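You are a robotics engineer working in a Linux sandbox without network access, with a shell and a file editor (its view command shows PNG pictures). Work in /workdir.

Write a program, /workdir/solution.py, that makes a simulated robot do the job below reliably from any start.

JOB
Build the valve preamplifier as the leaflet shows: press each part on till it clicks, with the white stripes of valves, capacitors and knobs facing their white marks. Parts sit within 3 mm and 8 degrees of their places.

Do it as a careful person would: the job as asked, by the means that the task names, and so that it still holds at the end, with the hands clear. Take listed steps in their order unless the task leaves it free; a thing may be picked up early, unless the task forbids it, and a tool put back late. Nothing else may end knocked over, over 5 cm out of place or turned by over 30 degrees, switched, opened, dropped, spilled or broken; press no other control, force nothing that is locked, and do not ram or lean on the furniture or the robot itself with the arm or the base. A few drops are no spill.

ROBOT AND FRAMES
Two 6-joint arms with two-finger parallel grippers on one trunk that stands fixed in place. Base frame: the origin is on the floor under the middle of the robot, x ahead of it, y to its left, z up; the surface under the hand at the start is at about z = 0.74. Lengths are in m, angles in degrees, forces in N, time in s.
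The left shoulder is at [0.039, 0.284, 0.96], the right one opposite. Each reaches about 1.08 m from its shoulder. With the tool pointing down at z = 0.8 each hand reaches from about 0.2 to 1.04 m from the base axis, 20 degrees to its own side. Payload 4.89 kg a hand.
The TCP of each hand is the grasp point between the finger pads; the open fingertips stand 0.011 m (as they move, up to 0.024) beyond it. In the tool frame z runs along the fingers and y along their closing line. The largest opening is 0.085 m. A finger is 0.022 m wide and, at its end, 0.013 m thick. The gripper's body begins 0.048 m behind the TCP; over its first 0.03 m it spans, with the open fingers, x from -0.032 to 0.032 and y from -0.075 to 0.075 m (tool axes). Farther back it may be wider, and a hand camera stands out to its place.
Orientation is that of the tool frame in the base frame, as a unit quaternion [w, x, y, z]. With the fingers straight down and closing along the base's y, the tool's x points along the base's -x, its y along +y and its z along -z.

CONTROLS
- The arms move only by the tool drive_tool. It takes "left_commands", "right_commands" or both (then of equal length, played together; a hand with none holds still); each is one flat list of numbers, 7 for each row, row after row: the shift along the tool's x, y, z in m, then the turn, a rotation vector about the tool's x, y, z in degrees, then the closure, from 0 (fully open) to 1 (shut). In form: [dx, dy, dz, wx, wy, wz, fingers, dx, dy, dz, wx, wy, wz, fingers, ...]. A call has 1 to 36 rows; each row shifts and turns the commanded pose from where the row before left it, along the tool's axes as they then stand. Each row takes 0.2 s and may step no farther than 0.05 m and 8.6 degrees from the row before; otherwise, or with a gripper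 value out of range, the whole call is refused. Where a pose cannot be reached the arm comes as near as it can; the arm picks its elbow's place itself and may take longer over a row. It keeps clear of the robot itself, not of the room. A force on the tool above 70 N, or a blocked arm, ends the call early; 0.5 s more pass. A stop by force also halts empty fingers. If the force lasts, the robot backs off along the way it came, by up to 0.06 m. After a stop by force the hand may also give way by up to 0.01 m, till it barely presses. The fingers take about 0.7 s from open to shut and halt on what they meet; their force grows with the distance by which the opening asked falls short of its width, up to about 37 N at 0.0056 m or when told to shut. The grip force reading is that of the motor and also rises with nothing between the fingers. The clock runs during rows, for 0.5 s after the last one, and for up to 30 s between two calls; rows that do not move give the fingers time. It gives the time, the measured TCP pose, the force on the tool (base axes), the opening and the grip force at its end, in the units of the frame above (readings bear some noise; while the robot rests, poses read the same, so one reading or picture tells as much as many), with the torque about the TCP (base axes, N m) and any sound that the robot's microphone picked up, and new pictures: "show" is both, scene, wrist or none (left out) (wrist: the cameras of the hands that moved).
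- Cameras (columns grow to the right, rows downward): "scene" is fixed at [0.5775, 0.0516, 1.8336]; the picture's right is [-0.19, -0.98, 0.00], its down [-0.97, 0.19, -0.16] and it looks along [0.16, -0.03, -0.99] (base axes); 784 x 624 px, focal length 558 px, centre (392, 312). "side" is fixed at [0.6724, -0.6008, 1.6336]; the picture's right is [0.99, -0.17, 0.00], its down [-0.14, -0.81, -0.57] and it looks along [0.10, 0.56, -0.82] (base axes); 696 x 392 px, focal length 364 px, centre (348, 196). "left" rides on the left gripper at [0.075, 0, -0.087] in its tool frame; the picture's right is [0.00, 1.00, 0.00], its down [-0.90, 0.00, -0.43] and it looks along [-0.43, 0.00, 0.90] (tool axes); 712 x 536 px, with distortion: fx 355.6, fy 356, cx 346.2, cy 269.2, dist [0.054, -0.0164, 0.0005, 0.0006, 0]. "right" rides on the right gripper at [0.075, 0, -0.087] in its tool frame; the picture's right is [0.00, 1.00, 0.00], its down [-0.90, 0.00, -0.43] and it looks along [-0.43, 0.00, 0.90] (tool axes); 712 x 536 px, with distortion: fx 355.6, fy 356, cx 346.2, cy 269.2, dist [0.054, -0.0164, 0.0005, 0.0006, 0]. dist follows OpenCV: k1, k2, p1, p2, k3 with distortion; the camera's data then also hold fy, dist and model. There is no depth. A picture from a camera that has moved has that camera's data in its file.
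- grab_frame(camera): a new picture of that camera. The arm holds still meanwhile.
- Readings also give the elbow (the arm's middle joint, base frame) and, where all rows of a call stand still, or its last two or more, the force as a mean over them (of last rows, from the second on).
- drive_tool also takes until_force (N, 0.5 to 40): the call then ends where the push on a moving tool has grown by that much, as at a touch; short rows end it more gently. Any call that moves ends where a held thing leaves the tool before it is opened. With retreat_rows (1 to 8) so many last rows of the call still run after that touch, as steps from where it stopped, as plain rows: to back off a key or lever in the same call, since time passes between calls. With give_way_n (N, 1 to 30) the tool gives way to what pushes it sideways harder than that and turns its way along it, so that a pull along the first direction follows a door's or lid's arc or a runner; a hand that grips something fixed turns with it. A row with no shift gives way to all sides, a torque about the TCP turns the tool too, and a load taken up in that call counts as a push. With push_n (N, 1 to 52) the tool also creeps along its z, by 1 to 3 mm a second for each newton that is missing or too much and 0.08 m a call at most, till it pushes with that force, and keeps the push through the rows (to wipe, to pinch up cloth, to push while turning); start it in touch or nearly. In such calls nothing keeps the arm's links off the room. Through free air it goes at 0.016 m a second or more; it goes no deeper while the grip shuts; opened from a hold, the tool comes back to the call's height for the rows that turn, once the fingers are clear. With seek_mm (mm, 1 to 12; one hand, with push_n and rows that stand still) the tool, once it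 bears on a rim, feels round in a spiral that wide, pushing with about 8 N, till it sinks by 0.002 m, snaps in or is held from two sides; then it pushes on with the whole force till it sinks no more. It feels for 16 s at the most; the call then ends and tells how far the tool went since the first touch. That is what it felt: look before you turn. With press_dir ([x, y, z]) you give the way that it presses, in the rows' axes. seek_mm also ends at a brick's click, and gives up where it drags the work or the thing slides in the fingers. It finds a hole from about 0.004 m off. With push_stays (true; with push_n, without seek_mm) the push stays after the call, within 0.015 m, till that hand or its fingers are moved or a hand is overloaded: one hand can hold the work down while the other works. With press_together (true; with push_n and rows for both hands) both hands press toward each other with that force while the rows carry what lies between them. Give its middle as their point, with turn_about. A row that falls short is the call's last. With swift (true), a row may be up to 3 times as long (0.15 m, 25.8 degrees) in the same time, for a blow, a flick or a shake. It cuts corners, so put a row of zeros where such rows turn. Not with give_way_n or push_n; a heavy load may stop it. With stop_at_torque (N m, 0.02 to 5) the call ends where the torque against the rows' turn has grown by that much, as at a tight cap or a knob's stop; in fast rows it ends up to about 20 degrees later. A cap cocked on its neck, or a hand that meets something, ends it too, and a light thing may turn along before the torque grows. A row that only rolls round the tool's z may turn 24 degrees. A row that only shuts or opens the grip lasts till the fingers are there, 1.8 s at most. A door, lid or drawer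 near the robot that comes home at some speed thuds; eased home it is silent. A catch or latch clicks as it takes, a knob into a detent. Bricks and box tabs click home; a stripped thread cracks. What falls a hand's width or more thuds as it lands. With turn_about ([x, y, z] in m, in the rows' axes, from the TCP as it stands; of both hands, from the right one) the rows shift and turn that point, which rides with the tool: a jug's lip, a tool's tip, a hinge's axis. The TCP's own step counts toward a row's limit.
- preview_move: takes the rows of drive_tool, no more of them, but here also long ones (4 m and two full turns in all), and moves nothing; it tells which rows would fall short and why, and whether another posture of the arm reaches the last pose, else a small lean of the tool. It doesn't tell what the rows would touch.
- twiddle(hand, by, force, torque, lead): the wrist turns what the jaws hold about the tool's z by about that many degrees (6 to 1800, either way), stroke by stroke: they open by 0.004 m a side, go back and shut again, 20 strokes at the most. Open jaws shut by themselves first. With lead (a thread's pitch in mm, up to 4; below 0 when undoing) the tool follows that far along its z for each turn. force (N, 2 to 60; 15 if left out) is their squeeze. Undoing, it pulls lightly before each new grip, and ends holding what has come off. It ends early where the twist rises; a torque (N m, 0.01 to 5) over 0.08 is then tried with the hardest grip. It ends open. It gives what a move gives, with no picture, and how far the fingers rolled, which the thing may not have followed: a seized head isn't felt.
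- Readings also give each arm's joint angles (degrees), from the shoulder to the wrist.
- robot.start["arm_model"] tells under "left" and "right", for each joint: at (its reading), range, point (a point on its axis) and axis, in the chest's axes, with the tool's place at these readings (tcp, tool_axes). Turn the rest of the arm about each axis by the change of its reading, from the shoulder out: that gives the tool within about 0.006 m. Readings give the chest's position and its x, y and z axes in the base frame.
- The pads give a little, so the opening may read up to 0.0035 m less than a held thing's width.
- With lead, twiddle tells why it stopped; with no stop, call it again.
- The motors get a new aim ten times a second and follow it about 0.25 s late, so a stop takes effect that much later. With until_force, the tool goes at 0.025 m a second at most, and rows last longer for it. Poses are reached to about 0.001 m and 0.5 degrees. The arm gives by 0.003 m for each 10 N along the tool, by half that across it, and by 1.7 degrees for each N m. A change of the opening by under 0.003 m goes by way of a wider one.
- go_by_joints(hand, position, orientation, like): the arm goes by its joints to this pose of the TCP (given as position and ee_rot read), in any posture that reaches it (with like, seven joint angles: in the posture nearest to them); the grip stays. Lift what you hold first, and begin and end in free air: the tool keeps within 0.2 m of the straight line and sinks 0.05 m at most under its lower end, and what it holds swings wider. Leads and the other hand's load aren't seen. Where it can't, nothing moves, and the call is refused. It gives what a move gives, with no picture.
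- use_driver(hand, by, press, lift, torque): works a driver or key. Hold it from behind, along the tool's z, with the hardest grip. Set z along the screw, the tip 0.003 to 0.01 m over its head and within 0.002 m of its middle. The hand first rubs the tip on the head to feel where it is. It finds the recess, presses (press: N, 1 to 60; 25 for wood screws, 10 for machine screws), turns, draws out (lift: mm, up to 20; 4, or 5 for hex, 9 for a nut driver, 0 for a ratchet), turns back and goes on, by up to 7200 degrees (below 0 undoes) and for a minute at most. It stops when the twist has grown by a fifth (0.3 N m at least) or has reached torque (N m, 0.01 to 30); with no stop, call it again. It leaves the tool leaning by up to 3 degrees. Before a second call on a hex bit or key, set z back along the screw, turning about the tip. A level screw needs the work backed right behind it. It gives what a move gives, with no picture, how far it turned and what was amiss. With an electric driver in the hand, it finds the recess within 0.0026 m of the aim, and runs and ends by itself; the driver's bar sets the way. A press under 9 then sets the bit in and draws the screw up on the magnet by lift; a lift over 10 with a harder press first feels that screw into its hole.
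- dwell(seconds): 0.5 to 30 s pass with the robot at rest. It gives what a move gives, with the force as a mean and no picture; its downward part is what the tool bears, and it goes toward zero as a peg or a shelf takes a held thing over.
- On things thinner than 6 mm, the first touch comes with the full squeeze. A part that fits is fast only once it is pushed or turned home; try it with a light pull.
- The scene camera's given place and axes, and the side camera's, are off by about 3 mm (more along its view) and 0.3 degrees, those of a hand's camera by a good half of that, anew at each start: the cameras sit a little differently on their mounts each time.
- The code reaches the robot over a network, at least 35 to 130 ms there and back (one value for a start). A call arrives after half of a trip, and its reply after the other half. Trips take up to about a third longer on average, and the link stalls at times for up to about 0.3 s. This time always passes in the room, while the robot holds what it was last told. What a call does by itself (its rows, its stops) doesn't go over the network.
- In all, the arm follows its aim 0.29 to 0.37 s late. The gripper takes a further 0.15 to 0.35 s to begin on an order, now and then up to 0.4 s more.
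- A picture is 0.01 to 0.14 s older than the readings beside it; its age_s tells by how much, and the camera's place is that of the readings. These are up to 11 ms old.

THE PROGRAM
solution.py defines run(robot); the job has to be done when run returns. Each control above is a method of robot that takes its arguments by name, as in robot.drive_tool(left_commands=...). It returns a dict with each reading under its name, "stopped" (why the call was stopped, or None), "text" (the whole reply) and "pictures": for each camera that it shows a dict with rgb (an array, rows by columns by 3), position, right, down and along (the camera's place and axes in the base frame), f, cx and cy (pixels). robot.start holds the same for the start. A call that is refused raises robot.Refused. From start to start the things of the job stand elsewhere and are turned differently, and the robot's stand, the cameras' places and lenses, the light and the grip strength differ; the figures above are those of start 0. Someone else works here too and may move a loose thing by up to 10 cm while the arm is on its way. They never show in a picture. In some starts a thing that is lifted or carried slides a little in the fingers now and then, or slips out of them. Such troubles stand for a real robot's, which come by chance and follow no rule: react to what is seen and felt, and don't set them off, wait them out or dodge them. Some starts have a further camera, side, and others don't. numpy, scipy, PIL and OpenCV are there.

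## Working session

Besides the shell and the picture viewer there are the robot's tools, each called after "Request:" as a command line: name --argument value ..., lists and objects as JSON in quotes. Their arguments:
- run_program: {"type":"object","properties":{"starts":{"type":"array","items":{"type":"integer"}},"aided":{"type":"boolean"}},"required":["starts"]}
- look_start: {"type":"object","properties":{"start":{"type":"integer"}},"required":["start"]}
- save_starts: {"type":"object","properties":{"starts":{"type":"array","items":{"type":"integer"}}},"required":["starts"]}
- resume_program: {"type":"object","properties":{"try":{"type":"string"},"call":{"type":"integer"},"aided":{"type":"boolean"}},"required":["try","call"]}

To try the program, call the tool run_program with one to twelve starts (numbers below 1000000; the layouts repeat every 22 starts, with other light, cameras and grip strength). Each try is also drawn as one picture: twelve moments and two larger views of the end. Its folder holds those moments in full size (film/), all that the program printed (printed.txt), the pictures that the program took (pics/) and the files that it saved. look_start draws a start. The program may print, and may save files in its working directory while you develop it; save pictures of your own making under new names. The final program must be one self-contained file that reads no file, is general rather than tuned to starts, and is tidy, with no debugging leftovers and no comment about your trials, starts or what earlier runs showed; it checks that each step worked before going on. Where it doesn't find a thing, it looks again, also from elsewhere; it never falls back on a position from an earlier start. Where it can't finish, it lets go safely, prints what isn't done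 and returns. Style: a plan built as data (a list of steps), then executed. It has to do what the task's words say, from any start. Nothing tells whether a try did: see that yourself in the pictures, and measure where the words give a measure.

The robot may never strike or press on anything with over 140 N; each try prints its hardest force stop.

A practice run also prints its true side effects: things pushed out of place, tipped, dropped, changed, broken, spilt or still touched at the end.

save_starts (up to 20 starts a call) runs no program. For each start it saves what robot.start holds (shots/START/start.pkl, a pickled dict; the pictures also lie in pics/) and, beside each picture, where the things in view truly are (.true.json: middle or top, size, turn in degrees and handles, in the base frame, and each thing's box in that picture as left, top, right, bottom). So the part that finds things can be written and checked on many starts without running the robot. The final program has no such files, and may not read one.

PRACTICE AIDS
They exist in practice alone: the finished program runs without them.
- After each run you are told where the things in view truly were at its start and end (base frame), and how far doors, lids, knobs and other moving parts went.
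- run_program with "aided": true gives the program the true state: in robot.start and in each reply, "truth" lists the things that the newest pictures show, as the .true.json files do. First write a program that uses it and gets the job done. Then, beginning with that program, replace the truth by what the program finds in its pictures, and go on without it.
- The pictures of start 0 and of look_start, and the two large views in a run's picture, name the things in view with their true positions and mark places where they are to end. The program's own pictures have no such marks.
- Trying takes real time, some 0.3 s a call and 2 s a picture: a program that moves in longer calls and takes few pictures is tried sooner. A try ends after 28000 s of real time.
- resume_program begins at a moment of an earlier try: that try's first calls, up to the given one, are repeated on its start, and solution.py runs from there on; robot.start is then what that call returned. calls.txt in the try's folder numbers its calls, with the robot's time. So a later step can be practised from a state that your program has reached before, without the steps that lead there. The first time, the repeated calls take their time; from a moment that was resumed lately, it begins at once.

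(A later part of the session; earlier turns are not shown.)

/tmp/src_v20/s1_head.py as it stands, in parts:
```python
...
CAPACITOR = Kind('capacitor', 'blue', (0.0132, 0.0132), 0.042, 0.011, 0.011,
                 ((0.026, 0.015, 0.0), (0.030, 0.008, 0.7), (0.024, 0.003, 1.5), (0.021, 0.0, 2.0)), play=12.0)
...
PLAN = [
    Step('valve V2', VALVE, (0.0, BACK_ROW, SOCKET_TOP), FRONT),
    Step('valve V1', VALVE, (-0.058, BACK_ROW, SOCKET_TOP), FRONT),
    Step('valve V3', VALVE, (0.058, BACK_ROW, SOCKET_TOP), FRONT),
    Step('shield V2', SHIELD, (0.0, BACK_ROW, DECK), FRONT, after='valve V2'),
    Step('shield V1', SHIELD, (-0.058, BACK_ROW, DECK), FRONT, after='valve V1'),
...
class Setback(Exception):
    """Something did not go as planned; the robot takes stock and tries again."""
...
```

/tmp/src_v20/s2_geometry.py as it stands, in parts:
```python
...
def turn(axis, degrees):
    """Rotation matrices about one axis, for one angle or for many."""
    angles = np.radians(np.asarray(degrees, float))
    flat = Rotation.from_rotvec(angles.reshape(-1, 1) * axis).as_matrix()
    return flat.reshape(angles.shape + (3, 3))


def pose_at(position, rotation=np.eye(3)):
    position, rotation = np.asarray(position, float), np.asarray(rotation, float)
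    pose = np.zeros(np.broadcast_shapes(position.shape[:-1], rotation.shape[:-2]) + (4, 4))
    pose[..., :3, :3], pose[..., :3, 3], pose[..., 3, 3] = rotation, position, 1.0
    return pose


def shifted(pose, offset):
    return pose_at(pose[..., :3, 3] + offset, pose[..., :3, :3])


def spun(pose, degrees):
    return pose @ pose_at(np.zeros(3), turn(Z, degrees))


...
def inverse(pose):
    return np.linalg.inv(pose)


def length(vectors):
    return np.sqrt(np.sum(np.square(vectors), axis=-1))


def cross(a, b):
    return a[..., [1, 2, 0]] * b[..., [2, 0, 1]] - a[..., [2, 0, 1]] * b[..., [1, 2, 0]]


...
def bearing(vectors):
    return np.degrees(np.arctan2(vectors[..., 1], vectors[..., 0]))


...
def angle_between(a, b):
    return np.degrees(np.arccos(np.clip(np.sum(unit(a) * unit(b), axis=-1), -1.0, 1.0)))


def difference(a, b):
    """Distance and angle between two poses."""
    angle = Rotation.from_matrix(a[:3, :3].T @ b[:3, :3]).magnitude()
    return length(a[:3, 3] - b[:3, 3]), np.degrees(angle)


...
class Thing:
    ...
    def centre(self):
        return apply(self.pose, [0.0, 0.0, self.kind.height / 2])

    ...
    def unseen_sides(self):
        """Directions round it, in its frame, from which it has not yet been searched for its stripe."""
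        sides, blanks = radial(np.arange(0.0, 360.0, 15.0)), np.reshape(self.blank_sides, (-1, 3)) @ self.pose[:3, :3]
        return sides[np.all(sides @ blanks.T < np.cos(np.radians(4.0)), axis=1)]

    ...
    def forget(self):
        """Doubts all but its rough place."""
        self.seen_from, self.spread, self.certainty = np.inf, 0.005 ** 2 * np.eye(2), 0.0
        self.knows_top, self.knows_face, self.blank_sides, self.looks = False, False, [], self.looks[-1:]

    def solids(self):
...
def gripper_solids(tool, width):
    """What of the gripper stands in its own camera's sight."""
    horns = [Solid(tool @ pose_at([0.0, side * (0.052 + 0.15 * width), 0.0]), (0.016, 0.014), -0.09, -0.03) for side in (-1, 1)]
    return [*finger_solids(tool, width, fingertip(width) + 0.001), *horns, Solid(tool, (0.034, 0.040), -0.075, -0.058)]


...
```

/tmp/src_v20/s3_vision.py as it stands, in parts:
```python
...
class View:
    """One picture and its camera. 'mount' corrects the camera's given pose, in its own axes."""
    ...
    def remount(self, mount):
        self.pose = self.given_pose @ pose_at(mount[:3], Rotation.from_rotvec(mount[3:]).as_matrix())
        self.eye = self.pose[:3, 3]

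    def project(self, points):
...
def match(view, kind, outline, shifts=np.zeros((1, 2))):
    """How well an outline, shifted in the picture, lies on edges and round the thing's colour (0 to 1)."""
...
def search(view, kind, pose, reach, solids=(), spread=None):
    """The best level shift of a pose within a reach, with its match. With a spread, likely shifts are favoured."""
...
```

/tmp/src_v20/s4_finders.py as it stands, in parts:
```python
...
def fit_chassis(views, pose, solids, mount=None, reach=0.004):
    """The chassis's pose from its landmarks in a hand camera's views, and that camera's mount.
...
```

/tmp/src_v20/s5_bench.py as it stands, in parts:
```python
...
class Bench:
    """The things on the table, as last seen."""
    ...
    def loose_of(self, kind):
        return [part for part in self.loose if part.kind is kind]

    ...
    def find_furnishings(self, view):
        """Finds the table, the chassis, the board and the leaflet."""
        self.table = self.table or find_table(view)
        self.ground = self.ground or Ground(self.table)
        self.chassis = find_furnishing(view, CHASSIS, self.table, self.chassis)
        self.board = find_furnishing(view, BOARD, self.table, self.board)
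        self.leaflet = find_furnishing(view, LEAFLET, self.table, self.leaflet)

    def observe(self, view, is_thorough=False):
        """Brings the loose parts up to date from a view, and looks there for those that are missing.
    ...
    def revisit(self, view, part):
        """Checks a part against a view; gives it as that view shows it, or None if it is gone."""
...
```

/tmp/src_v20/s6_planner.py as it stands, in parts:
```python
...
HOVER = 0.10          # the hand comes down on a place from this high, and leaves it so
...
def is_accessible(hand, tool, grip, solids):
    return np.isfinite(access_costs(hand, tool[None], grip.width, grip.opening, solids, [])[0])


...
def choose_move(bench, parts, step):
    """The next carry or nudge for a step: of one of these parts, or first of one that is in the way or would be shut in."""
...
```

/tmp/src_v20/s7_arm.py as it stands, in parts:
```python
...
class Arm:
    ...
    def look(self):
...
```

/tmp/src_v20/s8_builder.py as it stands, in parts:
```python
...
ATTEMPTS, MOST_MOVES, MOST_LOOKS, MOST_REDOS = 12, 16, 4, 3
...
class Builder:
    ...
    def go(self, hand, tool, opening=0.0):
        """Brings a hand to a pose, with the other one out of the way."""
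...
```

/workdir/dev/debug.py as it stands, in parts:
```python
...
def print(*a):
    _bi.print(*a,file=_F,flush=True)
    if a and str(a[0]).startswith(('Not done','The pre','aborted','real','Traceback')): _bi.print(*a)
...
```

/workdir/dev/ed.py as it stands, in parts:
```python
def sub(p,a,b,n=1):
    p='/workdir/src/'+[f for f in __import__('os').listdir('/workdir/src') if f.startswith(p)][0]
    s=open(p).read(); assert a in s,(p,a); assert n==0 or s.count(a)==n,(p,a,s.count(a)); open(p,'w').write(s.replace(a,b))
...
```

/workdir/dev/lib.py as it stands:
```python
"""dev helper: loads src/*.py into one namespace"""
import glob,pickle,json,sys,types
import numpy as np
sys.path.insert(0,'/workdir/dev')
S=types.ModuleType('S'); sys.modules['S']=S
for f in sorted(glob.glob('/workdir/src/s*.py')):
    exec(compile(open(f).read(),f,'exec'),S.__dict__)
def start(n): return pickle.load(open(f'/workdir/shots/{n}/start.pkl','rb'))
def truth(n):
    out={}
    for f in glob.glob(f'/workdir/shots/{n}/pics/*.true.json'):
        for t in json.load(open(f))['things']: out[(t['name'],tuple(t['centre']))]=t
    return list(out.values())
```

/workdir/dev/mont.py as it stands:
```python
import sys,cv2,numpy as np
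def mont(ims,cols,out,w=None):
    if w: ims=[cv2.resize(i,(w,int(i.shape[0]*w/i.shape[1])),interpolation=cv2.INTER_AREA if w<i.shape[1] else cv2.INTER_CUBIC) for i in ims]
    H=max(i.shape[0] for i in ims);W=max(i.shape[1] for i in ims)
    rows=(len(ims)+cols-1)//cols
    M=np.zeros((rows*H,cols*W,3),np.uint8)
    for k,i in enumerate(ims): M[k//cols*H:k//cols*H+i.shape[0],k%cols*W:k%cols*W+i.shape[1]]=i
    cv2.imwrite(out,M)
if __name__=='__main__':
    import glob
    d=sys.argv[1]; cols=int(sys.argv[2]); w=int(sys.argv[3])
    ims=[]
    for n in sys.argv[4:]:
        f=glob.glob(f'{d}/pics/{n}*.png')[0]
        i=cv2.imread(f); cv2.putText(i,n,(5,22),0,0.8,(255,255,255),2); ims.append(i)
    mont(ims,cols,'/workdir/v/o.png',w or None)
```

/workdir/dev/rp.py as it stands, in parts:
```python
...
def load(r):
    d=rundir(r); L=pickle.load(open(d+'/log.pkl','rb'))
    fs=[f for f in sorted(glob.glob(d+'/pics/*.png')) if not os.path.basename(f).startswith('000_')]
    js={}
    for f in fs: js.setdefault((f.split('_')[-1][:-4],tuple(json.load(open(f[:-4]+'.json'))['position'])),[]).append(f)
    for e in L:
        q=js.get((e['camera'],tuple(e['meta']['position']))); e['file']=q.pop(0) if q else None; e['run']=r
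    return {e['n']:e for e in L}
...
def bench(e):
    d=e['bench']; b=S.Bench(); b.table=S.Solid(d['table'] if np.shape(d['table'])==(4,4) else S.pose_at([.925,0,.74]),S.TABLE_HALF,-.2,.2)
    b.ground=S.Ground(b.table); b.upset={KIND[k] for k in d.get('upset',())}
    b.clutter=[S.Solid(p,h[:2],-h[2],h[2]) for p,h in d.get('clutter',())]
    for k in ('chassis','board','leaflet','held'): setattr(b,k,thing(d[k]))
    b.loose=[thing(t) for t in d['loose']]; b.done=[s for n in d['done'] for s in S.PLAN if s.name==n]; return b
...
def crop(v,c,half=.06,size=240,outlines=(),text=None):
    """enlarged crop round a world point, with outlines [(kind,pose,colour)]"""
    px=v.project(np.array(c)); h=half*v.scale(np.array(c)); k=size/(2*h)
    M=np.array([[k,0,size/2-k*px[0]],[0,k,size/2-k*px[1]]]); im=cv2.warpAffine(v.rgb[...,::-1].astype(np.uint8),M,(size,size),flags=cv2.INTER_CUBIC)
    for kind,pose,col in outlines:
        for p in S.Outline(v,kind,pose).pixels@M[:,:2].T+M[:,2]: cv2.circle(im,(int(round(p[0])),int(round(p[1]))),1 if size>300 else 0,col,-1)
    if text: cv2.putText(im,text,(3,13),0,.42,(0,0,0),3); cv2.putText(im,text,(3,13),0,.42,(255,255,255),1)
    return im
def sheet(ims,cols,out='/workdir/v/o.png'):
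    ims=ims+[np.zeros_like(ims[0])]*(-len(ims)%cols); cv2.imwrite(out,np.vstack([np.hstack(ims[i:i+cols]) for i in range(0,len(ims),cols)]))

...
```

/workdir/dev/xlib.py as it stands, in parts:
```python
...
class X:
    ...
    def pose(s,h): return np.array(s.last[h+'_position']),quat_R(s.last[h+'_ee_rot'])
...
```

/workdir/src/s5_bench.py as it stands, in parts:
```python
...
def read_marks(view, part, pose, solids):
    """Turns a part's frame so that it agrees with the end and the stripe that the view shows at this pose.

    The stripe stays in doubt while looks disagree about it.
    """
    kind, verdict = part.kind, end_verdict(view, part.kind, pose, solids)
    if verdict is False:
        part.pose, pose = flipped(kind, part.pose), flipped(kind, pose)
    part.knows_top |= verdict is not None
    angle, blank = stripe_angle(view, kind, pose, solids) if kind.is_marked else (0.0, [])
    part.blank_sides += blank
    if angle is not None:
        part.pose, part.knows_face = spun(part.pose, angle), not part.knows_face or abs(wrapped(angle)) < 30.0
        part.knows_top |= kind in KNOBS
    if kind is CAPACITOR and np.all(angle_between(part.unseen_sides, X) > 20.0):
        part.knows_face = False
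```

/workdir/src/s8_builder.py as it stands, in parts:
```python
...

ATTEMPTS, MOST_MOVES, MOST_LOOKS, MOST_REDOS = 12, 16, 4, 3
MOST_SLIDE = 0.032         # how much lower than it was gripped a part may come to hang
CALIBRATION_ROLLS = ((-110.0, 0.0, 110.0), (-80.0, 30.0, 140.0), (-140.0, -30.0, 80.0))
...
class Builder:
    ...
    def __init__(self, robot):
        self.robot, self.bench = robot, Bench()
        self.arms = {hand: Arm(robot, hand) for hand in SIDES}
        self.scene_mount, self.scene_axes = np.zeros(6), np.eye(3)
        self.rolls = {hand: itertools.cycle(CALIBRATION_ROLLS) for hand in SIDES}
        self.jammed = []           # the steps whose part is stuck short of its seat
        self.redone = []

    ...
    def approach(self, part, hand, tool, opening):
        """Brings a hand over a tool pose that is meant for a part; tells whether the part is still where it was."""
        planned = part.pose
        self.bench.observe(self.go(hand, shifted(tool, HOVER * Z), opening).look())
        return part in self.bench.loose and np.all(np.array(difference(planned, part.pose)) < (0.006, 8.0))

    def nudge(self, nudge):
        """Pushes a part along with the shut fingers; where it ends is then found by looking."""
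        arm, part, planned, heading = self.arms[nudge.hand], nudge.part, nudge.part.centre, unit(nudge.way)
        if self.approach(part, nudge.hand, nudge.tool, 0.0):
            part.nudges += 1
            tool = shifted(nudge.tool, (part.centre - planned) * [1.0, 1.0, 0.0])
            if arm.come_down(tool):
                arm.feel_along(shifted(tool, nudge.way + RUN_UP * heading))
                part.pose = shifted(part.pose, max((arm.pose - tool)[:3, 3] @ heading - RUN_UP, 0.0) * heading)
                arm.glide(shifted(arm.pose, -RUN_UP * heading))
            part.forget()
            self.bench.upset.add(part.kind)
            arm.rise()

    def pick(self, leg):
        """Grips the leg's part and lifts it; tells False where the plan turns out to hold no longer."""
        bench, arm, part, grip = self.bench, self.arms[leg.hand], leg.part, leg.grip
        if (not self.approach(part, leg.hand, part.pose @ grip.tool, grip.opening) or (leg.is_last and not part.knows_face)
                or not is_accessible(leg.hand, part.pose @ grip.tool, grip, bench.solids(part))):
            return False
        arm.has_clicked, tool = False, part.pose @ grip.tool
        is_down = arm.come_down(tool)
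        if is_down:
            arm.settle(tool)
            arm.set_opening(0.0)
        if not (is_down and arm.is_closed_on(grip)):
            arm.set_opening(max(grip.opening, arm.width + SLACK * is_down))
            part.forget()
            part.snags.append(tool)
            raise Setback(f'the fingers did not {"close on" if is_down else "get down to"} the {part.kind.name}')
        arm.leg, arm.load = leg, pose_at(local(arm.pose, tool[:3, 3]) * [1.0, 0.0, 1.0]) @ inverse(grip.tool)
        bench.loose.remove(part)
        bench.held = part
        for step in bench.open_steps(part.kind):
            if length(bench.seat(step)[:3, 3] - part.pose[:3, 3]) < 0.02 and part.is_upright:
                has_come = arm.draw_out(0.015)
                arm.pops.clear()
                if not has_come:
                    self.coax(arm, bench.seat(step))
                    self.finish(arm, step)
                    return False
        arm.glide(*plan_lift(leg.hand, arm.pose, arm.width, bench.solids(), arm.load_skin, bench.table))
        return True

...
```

View /workdir/v/o.png

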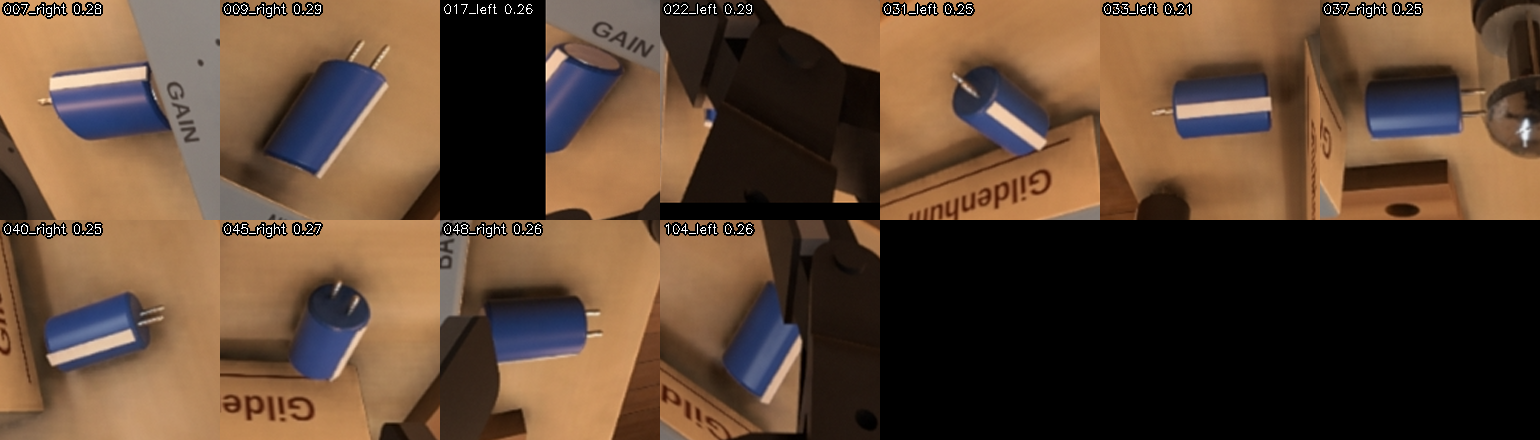

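```bash
cd /workdir; dev/dv <<'E'
from rp import *
d='/workdir/runs/032_start254/pics/'
fs=sorted(glob.glob(d+'*.png'),key=lambda f:int(os.path.basename(f).split('_')[0]))
ims=[]; c=np.array([.671,.026,.754])
for f in fs:
    n=int(os.path.basename(f).split('_')[0])
    if not 225<n<282: continue
    m=json.load(open(f[:-4]+'.json')); v=S.View(dict(m,rgb=cv2.imread(f)[...,::-1]))
    print(os.path.basename(f),np.round(m['position'],4),np.round(m['along'],3),np.round(m['right'],2),v.project(c).round(),'%.3f'%S.length(c-v.eye))
    if n in (239,241,243,245): ims.append(cv2.resize(cv2.imread(f),(392,295)))
sheet(ims,4)
E
```

```text
227_left.png [0.6907 0.2586 0.9812] [ 0.337  0.264 -0.904] [-0.62  0.79  0.  ] [ -71. -267.] 0.326
234_left.png [0.6899 0.3931 0.9826] [ 0.375 -0.217 -0.901] [ 0.5   0.87 -0.  ] [-89. 337.] 0.433
242_right.png [0.6968 0.252  0.8993] [ 0.475  0.813 -0.336] [-0.86  0.5   0.  ] [-133. -211.] 0.270
247_right.png [ 0.8379 -0.3411  0.9604] [ 0.054  0.94  -0.336] [-1.    0.06 -0.  ] [513. 203.] 0.453
259_left.png [0.6998 0.1902 0.9788] [ 0.413  0.107 -0.904] [-0.25  0.97 -0.  ] [ 24. -71.] 0.280
266_left.png [0.7246 0.0084 1.031 ] [ 0.407 -0.14  -0.902] [ 0.31  0.95 -0.01] [349.  -6.] 0.283
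277_left.png [0.6857 0.0254 0.9858] [ 0.08  -0.005 -0.997] [-0.09 -1.   -0.  ] [347. 320.] 0.232
280_left.png [0.6842 0.0274 0.987 ] [ 0.08  -0.003 -0.997] [-0.06 -1.   -0.  ] [350. 317.] 0.233Traceback (most recent call last):
  File "<stdin>", line 11, in <module>
  File "/workdir/dev/rp.py", line 46, in sheet
    ims=ims+[np.zeros_like(ims[0])]*(-len(ims)%cols); cv2.imwrite(out,np.vstack([np.hstack(ims[i:i+cols]) for i in range(0,len(ims),cols)]))
                           ~~~^^^
IndexError: list index out of range
```

View /workdir/v/o.png

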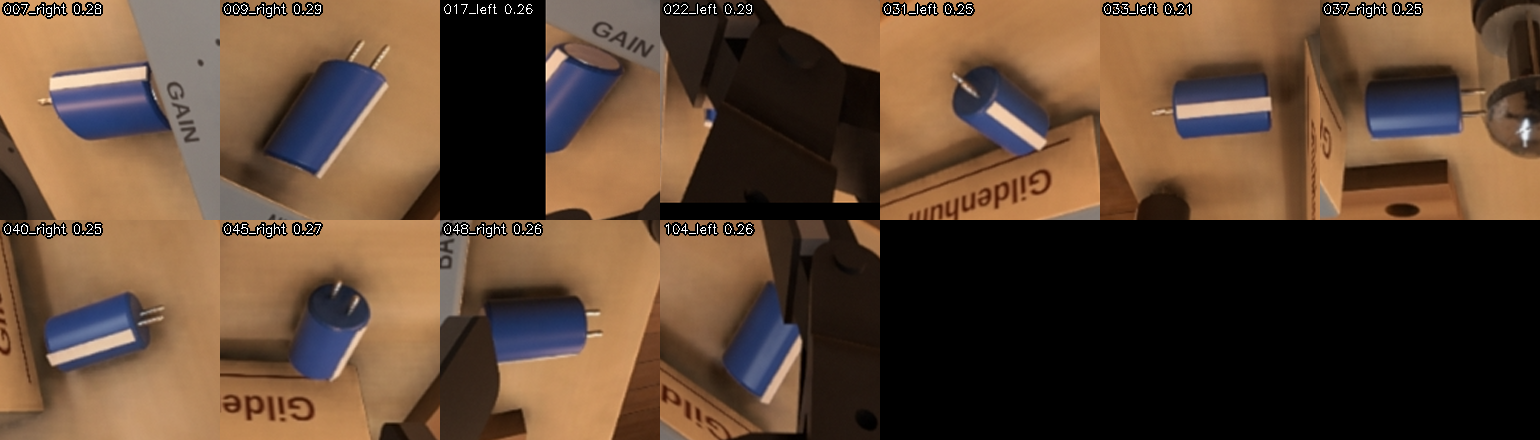

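```bash
cd /workdir; cat > dev/t_254.py <<'E'
from rp import *
np.set_printoptions(precision=4,suppress=True)
d='/workdir/runs/032_start254/pics/'
fs=sorted(glob.glob(d+'*.png'),key=lambda f:int(os.path.basename(f).split('_')[0]))
num=lambda f:int(os.path.basename(f).split('_')[0])
def vw(f):
    m=json.load(open(f[:-4]+'.json')); v=S.View(dict(m,rgb=cv2.imread(f)[...,::-1]))
    if 'scene' not in f:
        a=S.CAMERA_AXIS; cam=S.pose_at(S.CAMERA_SEAT,np.stack([S.Y,np.cross(a,S.Y),a],axis=1))
        v.tool=v.given_pose@S.inverse(cam); v.screens=S.gripper_solids(v.tool,0.036)
    return v
def setup():
    b=S.Bench(); v=vw([f for f in fs if 'scene' in f and num(f)>0][0]); b.find_furnishings(v)
    b.chassis.pose=S.pose_at([.798,-.102,.74],S.turn(S.Z,-93)); b.chassis.seen_from=.22
    b.board.pose[:2,3]=[.81,.17]; b.board.seen_from=.25
    b.observe(v); 
    b.loose=[p for p in b.loose if p.kind in S.KNOBS or (p.kind is S.CAPACITOR and p.centre[0]<.7)]
    b.done=S.PLAN[:9]; b.ground.is_bare|=True
    for p in b.loose_of(S.CAPACITOR): cap=p
    for f in fs:
        if num(f) in (7,9,33,37,40): b.revisit(vw(f),cap)
    return b,cap
def st(p): return 'c %s z %s x %s top %d face %d cert %.2f seen %.2f unseen %d'%(p.centre,p.pose[:3,2].round(2),p.pose[:3,0].round(2),p.knows_top,p.knows_face,p.certainty,p.seen_from,len(p.unseen_sides))
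if __name__=='__main__':
    b,cap=setup(); print(st(cap)); ims=[]
    for f in [f for f in fs if 277<=num(f)][:8]:
        mv=S.choose_move(b,[cap],S.PLAN[9]); v=vw(f); old=cap.pose
        print('  plan',type(mv).__name__,mv.hand,getattr(mv,'is_last',None),getattr(mv,'cost',None),(cap.pose@mv.grip.tool)[:3,3] if hasattr(mv,'grip') else mv.way,'real',v.tool[:3,3]-[0,0,.1],v.tool[:3,2].round(2))
        b.observe(v); print(num(f),st(cap),'diff',np.array(S.difference(old,cap.pose)),cap in b.loose,hasattr(mv,'grip') and S.is_accessible(mv.hand,cap.pose@mv.grip.tool,mv.grip,b.solids(cap)))
        ims.append(crop(v,cap.centre,.05,260,[(S.CAPACITOR,cap.pose,(0,255,0))],str(num(f))))
    sheet(ims[:6],6)
E
dev/dv t_254.py
```

```text
c [0.6774 0.025  0.7532] z [ 1.   -0.05  0.  ] x [0.03 0.6  0.8 ] top 0 face 1 cert 0.31 seen 0.21 unseen 14
  plan Leg right False 10.805315236040274 [0.6656 0.0257 0.7736] real [0.6645 0.0274 0.7729] [ 0.5  -0.04 -0.87]
277 c [0.6772 0.0255 0.7532] z [ 1.   -0.05  0.  ] x [0.03 0.59 0.81] top 0 face 1 cert 0.31 seen 0.21 unseen 14 diff [0.0005 0.9223] True True
  plan Leg right False 10.80349114585609 [0.6654 0.0261 0.7736] real [0.663  0.0288 0.7741] [ 0.5  -0.03 -0.87]
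280 c [0.6772 0.0257 0.7532] z [ 1.   -0.05  0.  ] x [0.03 0.59 0.81] top 0 face 1 cert 0.31 seen 0.21 unseen 14 diff [0.0001 0.4612] True True
  plan Leg right False 10.802385692520852 [0.6654 0.0262 0.7736] real [0.662  0.0291 0.7741] [ 0.5  -0.02 -0.87]
282 c [0.6771 0.0257 0.7532] z [ 1.   -0.05  0.  ] x [0.03 0.59 0.81] top 0 face 1 cert 0.31 seen 0.21 unseen 14 diff [0.0001 0.3171] True True
  plan Leg right False 10.803212234603276 [0.6653 0.0264 0.7736] real [0.6622 0.03   0.7753] [ 0.5  -0.03 -0.87]
284 c [0.6771 0.0257 0.7532] z [ 1.   -0.05  0.  ] x [0.03 0.6  0.8 ] top 0 face 1 cert 0.31 seen 0.21 unseen 14 diff [0.0001 0.5725] True True
  plan Leg right False 10.804203697762192 [0.6653 0.0263 0.7736] real [0.6629 0.0282 0.774 ] [ 0.5  -0.02 -0.87]
287 c [0.6772 0.0257 0.7532] z [ 1.   -0.05  0.  ] x [0.03 0.59 0.81] top 0 face 1 cert 0.31 seen 0.21 unseen 14 diff [0.0001 0.6007] True True
  plan Leg right False 10.802959128048574 [0.6654 0.0263 0.7736] real [0.6631 0.0292 0.7751] [ 0.5  -0.03 -0.86]
289 c [0.6772 0.0257 0.7532] z [ 1.   -0.05  0.  ] x [0.03 0.59 0.8 ] top 0 face 1 cert 0.31 seen 0.21 unseen 14 diff [0.0001 0.3856] True True
  plan Leg right False 10.803876406203809 [0.6654 0.0263 0.7736] real [0.6619 0.0293 0.7739] [ 0.5  -0.03 -0.87]
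291 c [0.6771 0.0256 0.7532] z [ 1.   -0.05  0.  ] x [0.03 0.59 0.81] top 0 face 1 cert 0.31 seen 0.21 unseen 14 diff [0.0001 0.5451] True True
  plan Leg right False 10.802702859776076 [0.6653 0.0262 0.7736] real [0.6627 0.0286 0.7732] [ 0.5  -0.02 -0.87]
294 c [0.6771 0.0256 0.7532] z [ 1.   -0.05  0.  ] x [0.03 0.59 0.81] top 0 face 1 cert 0.31 seen 0.21 unseen 14 diff [0.     0.0812] True True
```

View /workdir/v/o.png

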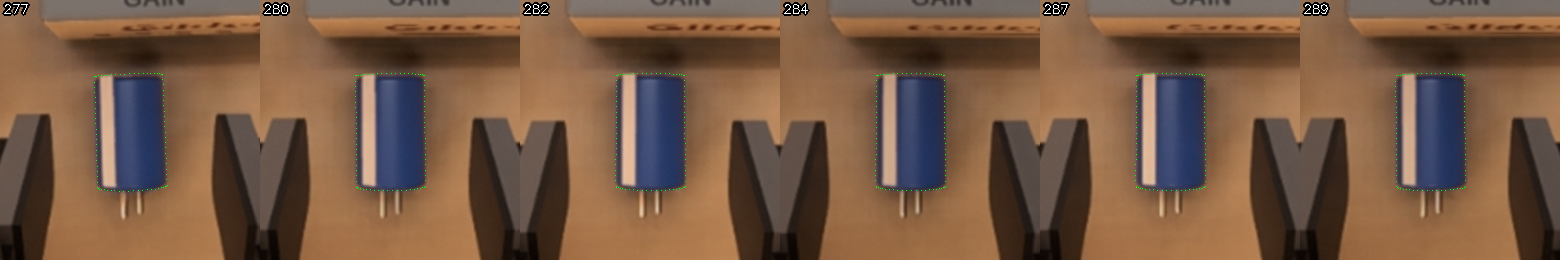

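```bash
cd /workdir; grep -n "def stripe_angle" -B1 -A48 src/s3_vision.py | cut -d- -f2-; cat > dev/t_254b.py <<'E'
from t_254 import *
b=S.Bench(); v=vw([f for f in fs if 'scene' in f and num(f)>0][0]); b.find_furnishings(v)
b.chassis.pose=S.pose_at([.798,-.102,.74],S.turn(S.Z,-93)); b.chassis.seen_from=.22
b.observe(v); cap=[p for p in b.loose_of(S.CAPACITOR) if p.centre[0]<.7][0]
orig=S.stripe_angle
def spy(*a):
    r=orig(*a); print('     stripe',r[0] if r[0] is None else round(r[0]),'blank',[round(S.bearing([x[2],x[1]])) for x in r[1]][::3]); return r
S.stripe_angle=spy
for f in fs:
    if num(f)==0 or num(f)>287 or 'scene' in f: continue
    v=vw(f); v.screens=S.gripper_solids(v.tool,0.085 if num(f)<64 else .037)
    if num(f)>=277:
        if cap.blank_sides and not cap.knows_face: cap.pose=S.spun(cap.pose,S.bearing(cap.unseen_sides.sum(axis=0)+.01*S.Y))
    old=cap.pose; b.revisit(v,cap)
    if cap.pose is not old: print(num(f),st(cap),'diff',np.array(S.difference(old,cap.pose)))
E
dev/dv t_254b.py 2>&1 | cut -c1-190
```

```text
354:def stripe_angle(view, kind, pose, solids):
    """By how much a round part's pose must spin to face its stripe, or None; and the directions seen to be blank."""
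    eye, angles = local(pose, view.eye), np.arange(0.0, 360.0, 1.5)
    blank = np.zeros(len(angles), bool)
    for radii, heights, width, picture, misses in stripe_tracks(view, kind, pose):
        is_on_top = heights[0] == heights[-1]
        lateral = np.array([-0.5 * width - 0.0016, -0.25 * width, 0.0, 0.25 * width, 0.5 * width + 0.0016])
        around = radial(angles[:, None, None] + np.degrees(lateral / radii[:, None]))
        points = around * radii[:, None, None] + heights[:, None, None] * Z
        facing = np.sum(unit(eye - points) * (Z if is_on_top else around), axis=-1)
        world = apply(pose, points)
        pixels = view.project(world)
        seen = np.all(view.sees(world, solids) & (facing > (0.3 if kind in KNOBS else 0.4 if is_on_top else 0.12)), axis=2)
        seen &= length(pixels[:, :, 3] - pixels[:, :, 1]) > 1.0
        values = sample(picture, pixels)
        contrast = values[..., 1:4].mean(axis=2) - values[..., [0, 4]].max(axis=2)
        count = seen.sum(axis=1)
        ordered = np.sort(np.where(seen, contrast, np.inf), axis=1)
        score = np.where(count >= 3, ordered[np.arange(len(angles)), (misses * count).astype(int)], 0.0)
        peak, offsets = np.argmax(score), np.arange(-12, 13)
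        if score[peak] > 0.3:
            weights = np.maximum(score[(peak + offsets) % len(angles)] - 0.3 * score[peak], 0.0)
            angle = angles[peak] + 1.5 * (weights @ offsets) / weights.sum()
            return angle + (0.0 if kind.pins else pointer_slant(view, kind, spun(pose, angle))), []
        if not is_on_top:
            blank |= (count >= 4) & (np.median(facing[..., 2], axis=1) > 0.45)
    return None, list(radial(angles[blank]) @ pose[:3, :3].T)
Traceback (most recent call last):
  File "/workdir/dev/t_254b.py", line 14, in <module>
    old=cap.pose; b.revisit(v,cap)
                  ~~~~~~~~~^^^^^^^
  File "/workdir/src/s5_bench.py", line 114, in revisit
    read_marks(view, part, pose, solids)
    ~~~~~~~~~~^^^^^^^^^^^^^^^^^^^^^^^^^^
  File "/workdir/src/s5_bench.py", line 204, in read_marks
    angle, blank = stripe_angle(view, kind, pose, solids) if kind.is_marked else (0.0, [])
                   ~~~~~~~~~~~~^^^^^^^^^^^^^^^^^^^^^^^^^^
  File "/workdir/dev/t_254b.py", line 7, in spy
    r=orig(*a); print('     stripe',r[0] if r[0] is None else round(r[0]),'blank',[round(S.bearing([x[2],x[1]])) for x in r[1]][::3]); return r
                                                                                         ~~~~~~~~~^^^^^^^^^^^^^
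  File "/workdir/src/s2_geometry.py", line 61, in bearing
    return np.degrees(np.arctan2(vectors[..., 1], vectors[..., 0]))
                                 ~~~~~~~^^^^^^^^
TypeError: list indices must be integers or slices, not tuple
```

```bash
cd /workdir; sed -i 's/S.bearing(\[x\[2\],x\[1\]\])/S.bearing(np.array([x[2],x[1]]))/' dev/t_254b.py; dev/dv t_254b.py 2>&1 | cut -c1-190
```

```text
     stripe None blank [27, 22, 18, 13, 9, 4, 0, -4, -9, -13, -18, -22, -27, -31, -36, -40, -45, -49, -54, -58, -63, -67, -72, -76, -81, -85, -90]
9 c [0.676  0.0256 0.7532] z [ 1.   -0.03  0.  ] x [ 0. -0. -1.] top 0 face 0 cert 0.31 seen 0.29 unseen 15 diff [0.01   3.2914]
     stripe None blank [-22, -27, -31, -36, -40, -45, -49, -54, -58, -63]
17 c [0.676  0.0258 0.7532] z [ 1.   -0.04  0.  ] x [ 0. -0. -1.] top 1 face 0 cert 0.31 seen 0.26 unseen 15 diff [0.0003 0.3505]
     stripe 142 blank []
31 c [0.6767 0.0277 0.7532] z [ 1.   -0.07  0.  ] x [0.04 0.61 0.79] top 1 face 1 cert 0.31 seen 0.25 unseen 16 diff [  0.0028 142.1331]
     stripe 1 blank []
33 c [0.6772 0.0273 0.7532] z [ 1.   -0.06  0.  ] x [0.04 0.6  0.8 ] top 1 face 1 cert 0.31 seen 0.21 unseen 16 diff [0.0008 1.0428]
     stripe None blank [4, 0, -5, -9, -14, -18, -23, -27, -32, -36, -41, -45, -50, -54, -59, -63, -68, -72, -77, -81, -86, -90, -95, -99, -104, -108, -113]
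37 c [0.6777 0.027  0.7532] z [ 1.   -0.08  0.  ] x [0.05 0.6  0.8 ] top 1 face 1 cert 0.31 seen 0.21 unseen 14 diff [0.0005 1.2933]
     stripe 0 blank []
40 c [0.6775 0.0257 0.7532] z [ 1.   -0.05  0.  ] x [0.03 0.6  0.8 ] top 1 face 1 cert 0.31 seen 0.21 unseen 14 diff [0.0019 1.6889]
     stripe None blank [10, 6, 1, -3, -8, -12, -17, -21, -26, -30, -35, -39, -44, -48, -53, -57, -62]
45 c [0.6775 0.0259 0.7532] z [ 1.   -0.05  0.  ] x [0.03 0.6  0.8 ] top 1 face 1 cert 0.31 seen 0.21 unseen 14 diff [0.0002 0.    ]
     stripe None blank [12, 7, 3, -2, -6, -11, -15, -20, -24, -29, -33, -38, -42, -47, -51, -56, -60, -65, -69, -74, -78, -83, -87, -92, -96, -101, -105]
48 c [0.6776 0.0259 0.7532] z [ 1.   -0.09  0.  ] x [0.05 0.6  0.8 ] top 1 face 1 cert 0.31 seen 0.21 unseen 14 diff [0.0008 1.9701]
159 c [0.6775 0.0258 0.7532] z [ 1.   -0.09  0.  ] x [0.05 0.6  0.8 ] top 1 face 1 cert 0.31 seen 0.21 unseen 14 diff [0.0002 0.    ]
     stripe 2 blank []
266 c [0.6771 0.0262 0.7532] z [ 1.   -0.09  0.  ] x [0.05 0.58 0.82] top 1 face 1 cert 0.31 seen 0.21 unseen 14 diff [0.0005 1.8867]
     stripe -1 blank []
277 c [0.677  0.026  0.7532] z [ 1.   -0.05  0.  ] x [0.03 0.59 0.81] top 1 face 1 cert 0.31 seen 0.21 unseen 14 diff [0.0009 2.2291]
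     stripe 0 blank []
280 c [0.6771 0.0259 0.7532] z [ 1.   -0.05  0.  ] x [0.03 0.59 0.81] top 1 face 1 cert 0.31 seen 0.21 unseen 14 diff [0.0002 0.4448]
     stripe 0 blank []
282 c [0.6771 0.0259 0.7532] z [ 1.   -0.05  0.  ] x [0.03 0.59 0.81] top 1 face 1 cert 0.31 seen 0.21 unseen 14 diff [0.     0.3076]
     stripe -1 blank []
284 c [0.6771 0.0258 0.7532] z [ 1.   -0.05  0.  ] x [0.03 0.6  0.8 ] top 1 face 1 cert 0.31 seen 0.21 unseen 14 diff [0.0001 0.5846]
     stripe 1 blank []
287 c [0.6772 0.0257 0.7532] z [ 1.   -0.05  0.  ] x [0.03 0.59 0.81] top 1 face 1 cert 0.31 seen 0.21 unseen 14 diff [0.0001 0.6004]
```

```bash
cd /workdir; cat > dev/t_254c.py <<'E'
from t_254 import *
def replay(last=290,verbose=True,width=.037):
    b=S.Bench(); v=vw([f for f in fs if 'scene' in f and num(f)>0][0]); b.find_furnishings(v); b.observe(v,True)
    cap=[p for p in b.loose_of(S.CAPACITOR) if p.centre[0]<.7][0]; mounts={}; used=set()
    orig=S.stripe_angle
    def spy(view,kind,pose,solids):
        r=orig(view,kind,pose,solids)
        if verbose and kind is S.CAPACITOR and pose[0,3]<.72:
            bl=[round(S.bearing(np.array([x[2],x[1]]))) for x in r[1]]
            print('     stripe',r[0] if r[0] is None else round(r[0]),'blank',bl and (min(bl),max(bl),len(bl)))
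        return r
    S.stripe_angle=spy
    def see(f,v,full):
        old=cap.pose; (b.observe(v) if full else b.revisit(v,cap))
        if verbose and cap.pose is not old: print(num(f),st(cap)[26:],'diff',np.array(S.difference(old,cap.pose)),cap in b.loose)
    for hand in ('right','left'):
        ff=[f for f in fs if hand in f and num(f)>0][:3]; vs=[vw(f) for f in ff]; used|=set(ff)
        for x in vs: x.screens=S.gripper_solids(x.tool,.085)
        pose,mounts[hand]=S.fit_chassis(vs,b.chassis.pose,b.solids(b.chassis),reach=.024)
        if b.chassis.seen_from>S.CLOSE:
            for t in (b.board,b.leaflet,*b.loose):
                if t.seen_from>.5: t.pose=S.shifted(t.pose,pose[:3,3]-b.chassis.pose[:3,3])
        b.chassis.pose,b.chassis.seen_from=pose,.22
        for f,x in zip(ff,vs): see(f,x,True)
    for f in fs:
        if num(f)==0 or num(f)>last or 'scene' in f or 'side' in f or f in used: continue
        v=vw(f); v.remount(mounts['left' if 'left' in f else 'right']); v.screens=S.gripper_solids(v.tool,0.085 if num(f)<64 else width)
        if num(f)==70: b.loose=[cap]
        if num(f)>=277 and cap.blank_sides and not cap.knows_face: cap.pose=S.spun(cap.pose,S.bearing(cap.unseen_sides.sum(axis=0)+.01*S.Y))
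        see(f,v,num(f)<64)
    S.stripe_angle=orig
    return b,cap,mounts
if __name__=='__main__':
    b,cap,mounts=replay(); b.done=S.PLAN[:9]; b.ground.is_bare|=True
    for f in [f for f in fs if 291<=num(f)][:4]:
        mv=S.choose_move(b,[cap],S.PLAN[9]); v=vw(f); v.remount(mounts['left']); old=cap.pose
        print('  plan',mv.hand,mv.is_last,'%.2f'%mv.cost,(cap.pose@mv.grip.tool)[:3,3],'real',v.tool[:3,3]-[0,0,.1])
        b.revisit(v,cap); print(num(f),'diff',np.array(S.difference(old,cap.pose)),S.is_accessible(mv.hand,cap.pose@mv.grip.tool,mv.grip,b.solids(cap)))
E
timeout 400 dev/dv t_254c.py 2>&1 | cut -c1-170
```

```text
     stripe None blank (-57, 52, 74)
7  [ 0.99 -0.12  0.  ] x [ 0. -0. -1.] top 0 face 0 cert 0.00 seen 0.28 unseen 16 diff [0.0011 1.6308] True
     stripe None blank (-92, 27, 80)
9  [ 1.   -0.03  0.  ] x [ 0. -0. -1.] top 0 face 0 cert 0.34 seen 0.28 unseen 14 diff [0.0018 4.8154] True
     stripe 142 blank []
31  [ 1.   -0.08  0.  ] x [0.05 0.61 0.79] top 1 face 0 cert 0.34 seen 0.25 unseen 14 diff [  0.0009 142.0459] True
     stripe 1 blank []
33  [ 1.   -0.06  0.  ] x [0.04 0.6  0.8 ] top 1 face 0 cert 0.34 seen 0.21 unseen 14 diff [0.0013 1.1874] True
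     stripe None blank (-116, 3, 80)
37  [ 1.   -0.08  0.  ] x [0.05 0.6  0.8 ] top 1 face 0 cert 0.34 seen 0.21 unseen 12 diff [0.0006 0.8418] True
     stripe 0 blank []
40  [ 1.   -0.06  0.  ] x [0.03 0.6  0.8 ] top 1 face 0 cert 0.34 seen 0.21 unseen 12 diff [0.0004 1.1935] True
     stripe None blank (-61, 10, 48)
45  [ 1.   -0.06  0.  ] x [0.03 0.6  0.8 ] top 1 face 0 cert 0.34 seen 0.21 unseen 12 diff [0.0001 0.    ] True
     stripe None blank (-106, 11, 79)
48  [ 1.   -0.08  0.  ] x [0.05 0.6  0.8 ] top 1 face 0 cert 0.34 seen 0.21 unseen 12 diff [0.0007 1.6529] True
159  [ 1.   -0.08  0.  ] x [0.05 0.6  0.8 ] top 1 face 0 cert 0.34 seen 0.21 unseen 12 diff [0.0001 0.    ] True
     stripe 1 blank []
266  [ 1.   -0.08  0.  ] x [0.05 0.58 0.81] top 1 face 0 cert 0.34 seen 0.21 unseen 12 diff [0.0003 1.0722] True
     stripe 112 blank []
277  [ 1.   -0.06  0.  ] x [0.03 0.6  0.8 ] top 1 face 0 cert 0.34 seen 0.21 unseen 12 diff [  0.0011 111.668 ] True
     stripe 113 blank []
280  [ 1.   -0.05  0.  ] x [0.03 0.59 0.81] top 1 face 0 cert 0.34 seen 0.21 unseen 12 diff [  0.0003 112.9329] True
     stripe 112 blank []
282  [ 1.   -0.05  0.  ] x [0.03 0.59 0.8 ] top 1 face 0 cert 0.34 seen 0.21 unseen 12 diff [  0.0001 112.2632] True
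     stripe 112 blank []
284  [ 1.   -0.05  0.  ] x [0.03 0.6  0.8 ] top 1 face 0 cert 0.34 seen 0.21 unseen 12 diff [  0.0002 111.9342] True
     stripe 113 blank []
287  [ 1.   -0.05  0.  ] x [0.03 0.59 0.8 ] top 1 face 0 cert 0.34 seen 0.21 unseen 12 diff [  0.0001 113.1282] True
     stripe 112 blank []
289  [ 1.   -0.06  0.  ] x [0.03 0.6  0.8 ] top 1 face 0 cert 0.34 seen 0.21 unseen 12 diff [  0.0001 112.1519] True
  plan right False 14.49 [0.6636 0.028  0.7736] real [0.6619 0.0293 0.7739]
291 diff [0.0001 0.5604] True
  plan right False 14.48 [0.6636 0.0279 0.7736] real [0.6627 0.0286 0.7732]
294 diff [0.0001 0.1107] True
  plan right False 14.48 [0.6635 0.0279 0.7736] real [0.6617 0.0291 0.7742]
296 diff [0.0001 0.349 ] True
  plan right False 14.48 [0.6635 0.028  0.7736] real [0.6618 0.0281 0.7744]
298 diff [0.0002 0.196 ] True
```

```bash
cd /workdir; python3 - <<'E'
import glob,re,collections
c=collections.Counter()
for f in glob.glob('runs/0[23]*_start*/log.txt'):
    run=0
    for l in open(f):
        if re.match(r'\s*\d+\s+\d+ [\w ]+: [a-z ]+\[',l): run+=1
        elif re.search(r'lowered|nudged|Setback|draw out',l):
            if run: c[run]+=1
            run=0
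print('approaches in a row before a hand went down:',sorted(c.items()))
E
dev/dv <<'E'
import sys; sys.path.insert(0,'/workdir/dev')
from ed import *
sub('s5',"    The stripe stays in doubt while looks disagree about it.\n","    Where two looks disagree about the stripe, a further one decides.\n")
sub('s5',"""    if kind is CAPACITOR and np.all(angle_between(part.unseen_sides, X) > 20.0):
        part.knows_face = False
""","""    if kind is CAPACITOR and part.knows_face and np.all(angle_between(part.unseen_sides, X) > 20.0):
        part.knows_face = False
        part.blank_sides = [side for side in part.blank_sides if angle_between(side, part.pose[:3, 0]) > 20.0]
""")
sub('s8',"ATTEMPTS, MOST_MOVES, MOST_LOOKS, MOST_REDOS = 12, 16, 4, 3\n","ATTEMPTS, MOST_MOVES, MOST_LOOKS, MOST_APPROACHES, MOST_REDOS = 12, 16, 4, 4, 3\n")
sub('s8',"        self.jammed = []           # the steps","        self.approaches = 0        # since a hand last went down to a part\n        self.jammed = []           # the steps")
sub('s8',"""        planned = part.pose
        self.bench.observe(self.go(hand, shifted(tool, HOVER * Z), opening).look())
""","""        if self.approaches >= MOST_APPROACHES:
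            self.approaches = 0
            part.forget()
            part.snags.append(tool)
            raise Setback(f'the looks at the {part.kind.name} do not agree')
        self.approaches += 1
        planned = part.pose
        self.bench.observe(self.go(hand, shifted(tool, HOVER * Z), opening).look())
""")
sub('s8',"            part.nudges += 1\n","            self.approaches = 0\n            part.nudges += 1\n")
sub('s8',"        arm.has_clicked, tool = False, part.pose @ grip.tool\n","        self.approaches, arm.has_clicked, tool = 0, False, part.pose @ grip.tool\n")
E
grep -n "def angle_between" -A4 src/s2_geometry.py; timeout 400 dev/dv t_254c.py 2>&1 | grep -v stripe | cut -c1-150
```

```text
approaches in a row before a hand went down: [(1, 1188), (2, 21), (3, 1)]
68:def angle_between(a, b):
69-    return np.degrees(np.arccos(np.clip(np.sum(unit(a) * unit(b), axis=-1), -1.0, 1.0)))
70-
71-
72-def difference(a, b):
7  [ 0.99 -0.12  0.  ] x [ 0. -0. -1.] top 0 face 0 cert 0.00 seen 0.28 unseen 16 diff [0.0011 1.6308] True
9  [ 1.   -0.03  0.  ] x [ 0. -0. -1.] top 0 face 0 cert 0.34 seen 0.28 unseen 14 diff [0.0018 4.8154] True
31  [ 1.   -0.08  0.  ] x [0.05 0.61 0.79] top 1 face 0 cert 0.34 seen 0.25 unseen 17 diff [  0.0009 142.0459] True
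33  [ 1.   -0.06  0.  ] x [0.04 0.6  0.8 ] top 1 face 1 cert 0.34 seen 0.21 unseen 17 diff [0.0013 1.1874] True
37  [ 1.   -0.08  0.  ] x [0.05 0.6  0.8 ] top 1 face 1 cert 0.34 seen 0.21 unseen 15 diff [0.0006 0.8418] True
40  [ 1.   -0.06  0.  ] x [0.03 0.6  0.8 ] top 1 face 1 cert 0.34 seen 0.21 unseen 15 diff [0.0004 1.1935] True
45  [ 1.   -0.06  0.  ] x [0.03 0.6  0.8 ] top 1 face 1 cert 0.34 seen 0.21 unseen 15 diff [0.0001 0.    ] True
48  [ 1.   -0.08  0.  ] x [0.05 0.6  0.8 ] top 1 face 1 cert 0.34 seen 0.21 unseen 15 diff [0.0007 1.6529] True
159  [ 1.   -0.08  0.  ] x [0.05 0.6  0.8 ] top 1 face 1 cert 0.34 seen 0.21 unseen 15 diff [0.0001 0.    ] True
266  [ 1.   -0.08  0.  ] x [0.05 0.58 0.81] top 1 face 1 cert 0.34 seen 0.21 unseen 15 diff [0.0003 1.0722] True
277  [ 1.   -0.06  0.  ] x [0.03 0.6  0.8 ] top 1 face 1 cert 0.34 seen 0.21 unseen 15 diff [0.0011 1.8732] True
280  [ 1.   -0.05  0.  ] x [0.03 0.59 0.81] top 1 face 1 cert 0.34 seen 0.21 unseen 15 diff [0.0003 0.4292] True
282  [ 1.   -0.05  0.  ] x [0.03 0.59 0.8 ] top 1 face 1 cert 0.34 seen 0.21 unseen 15 diff [0.0001 0.3068] True
284  [ 1.   -0.05  0.  ] x [0.03 0.6  0.8 ] top 1 face 1 cert 0.34 seen 0.21 unseen 15 diff [0.0002 0.6036] True
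287  [ 1.   -0.05  0.  ] x [0.03 0.59 0.8 ] top 1 face 1 cert 0.34 seen 0.21 unseen 15 diff [0.0001 0.6013] True
289  [ 1.   -0.06  0.  ] x [0.03 0.6  0.8 ] top 1 face 1 cert 0.34 seen 0.21 unseen 15 diff [0.0001 0.3778] True
  plan right False 10.79 [0.6636 0.028  0.7736] real [0.6619 0.0293 0.7739]
291 diff [0.0001 0.5532] True
  plan right False 10.78 [0.6636 0.0279 0.7736] real [0.6627 0.0286 0.7732]
294 diff [0.0001 0.1063] True
  plan right False 10.78 [0.6635 0.0279 0.7736] real [0.6617 0.0291 0.7742]
296 diff [0.0001 0.3495] True
  plan right False 10.78 [0.6635 0.028  0.7736] real [0.6618 0.0281 0.7744]
298 diff [0.0002 0.1978] True
```

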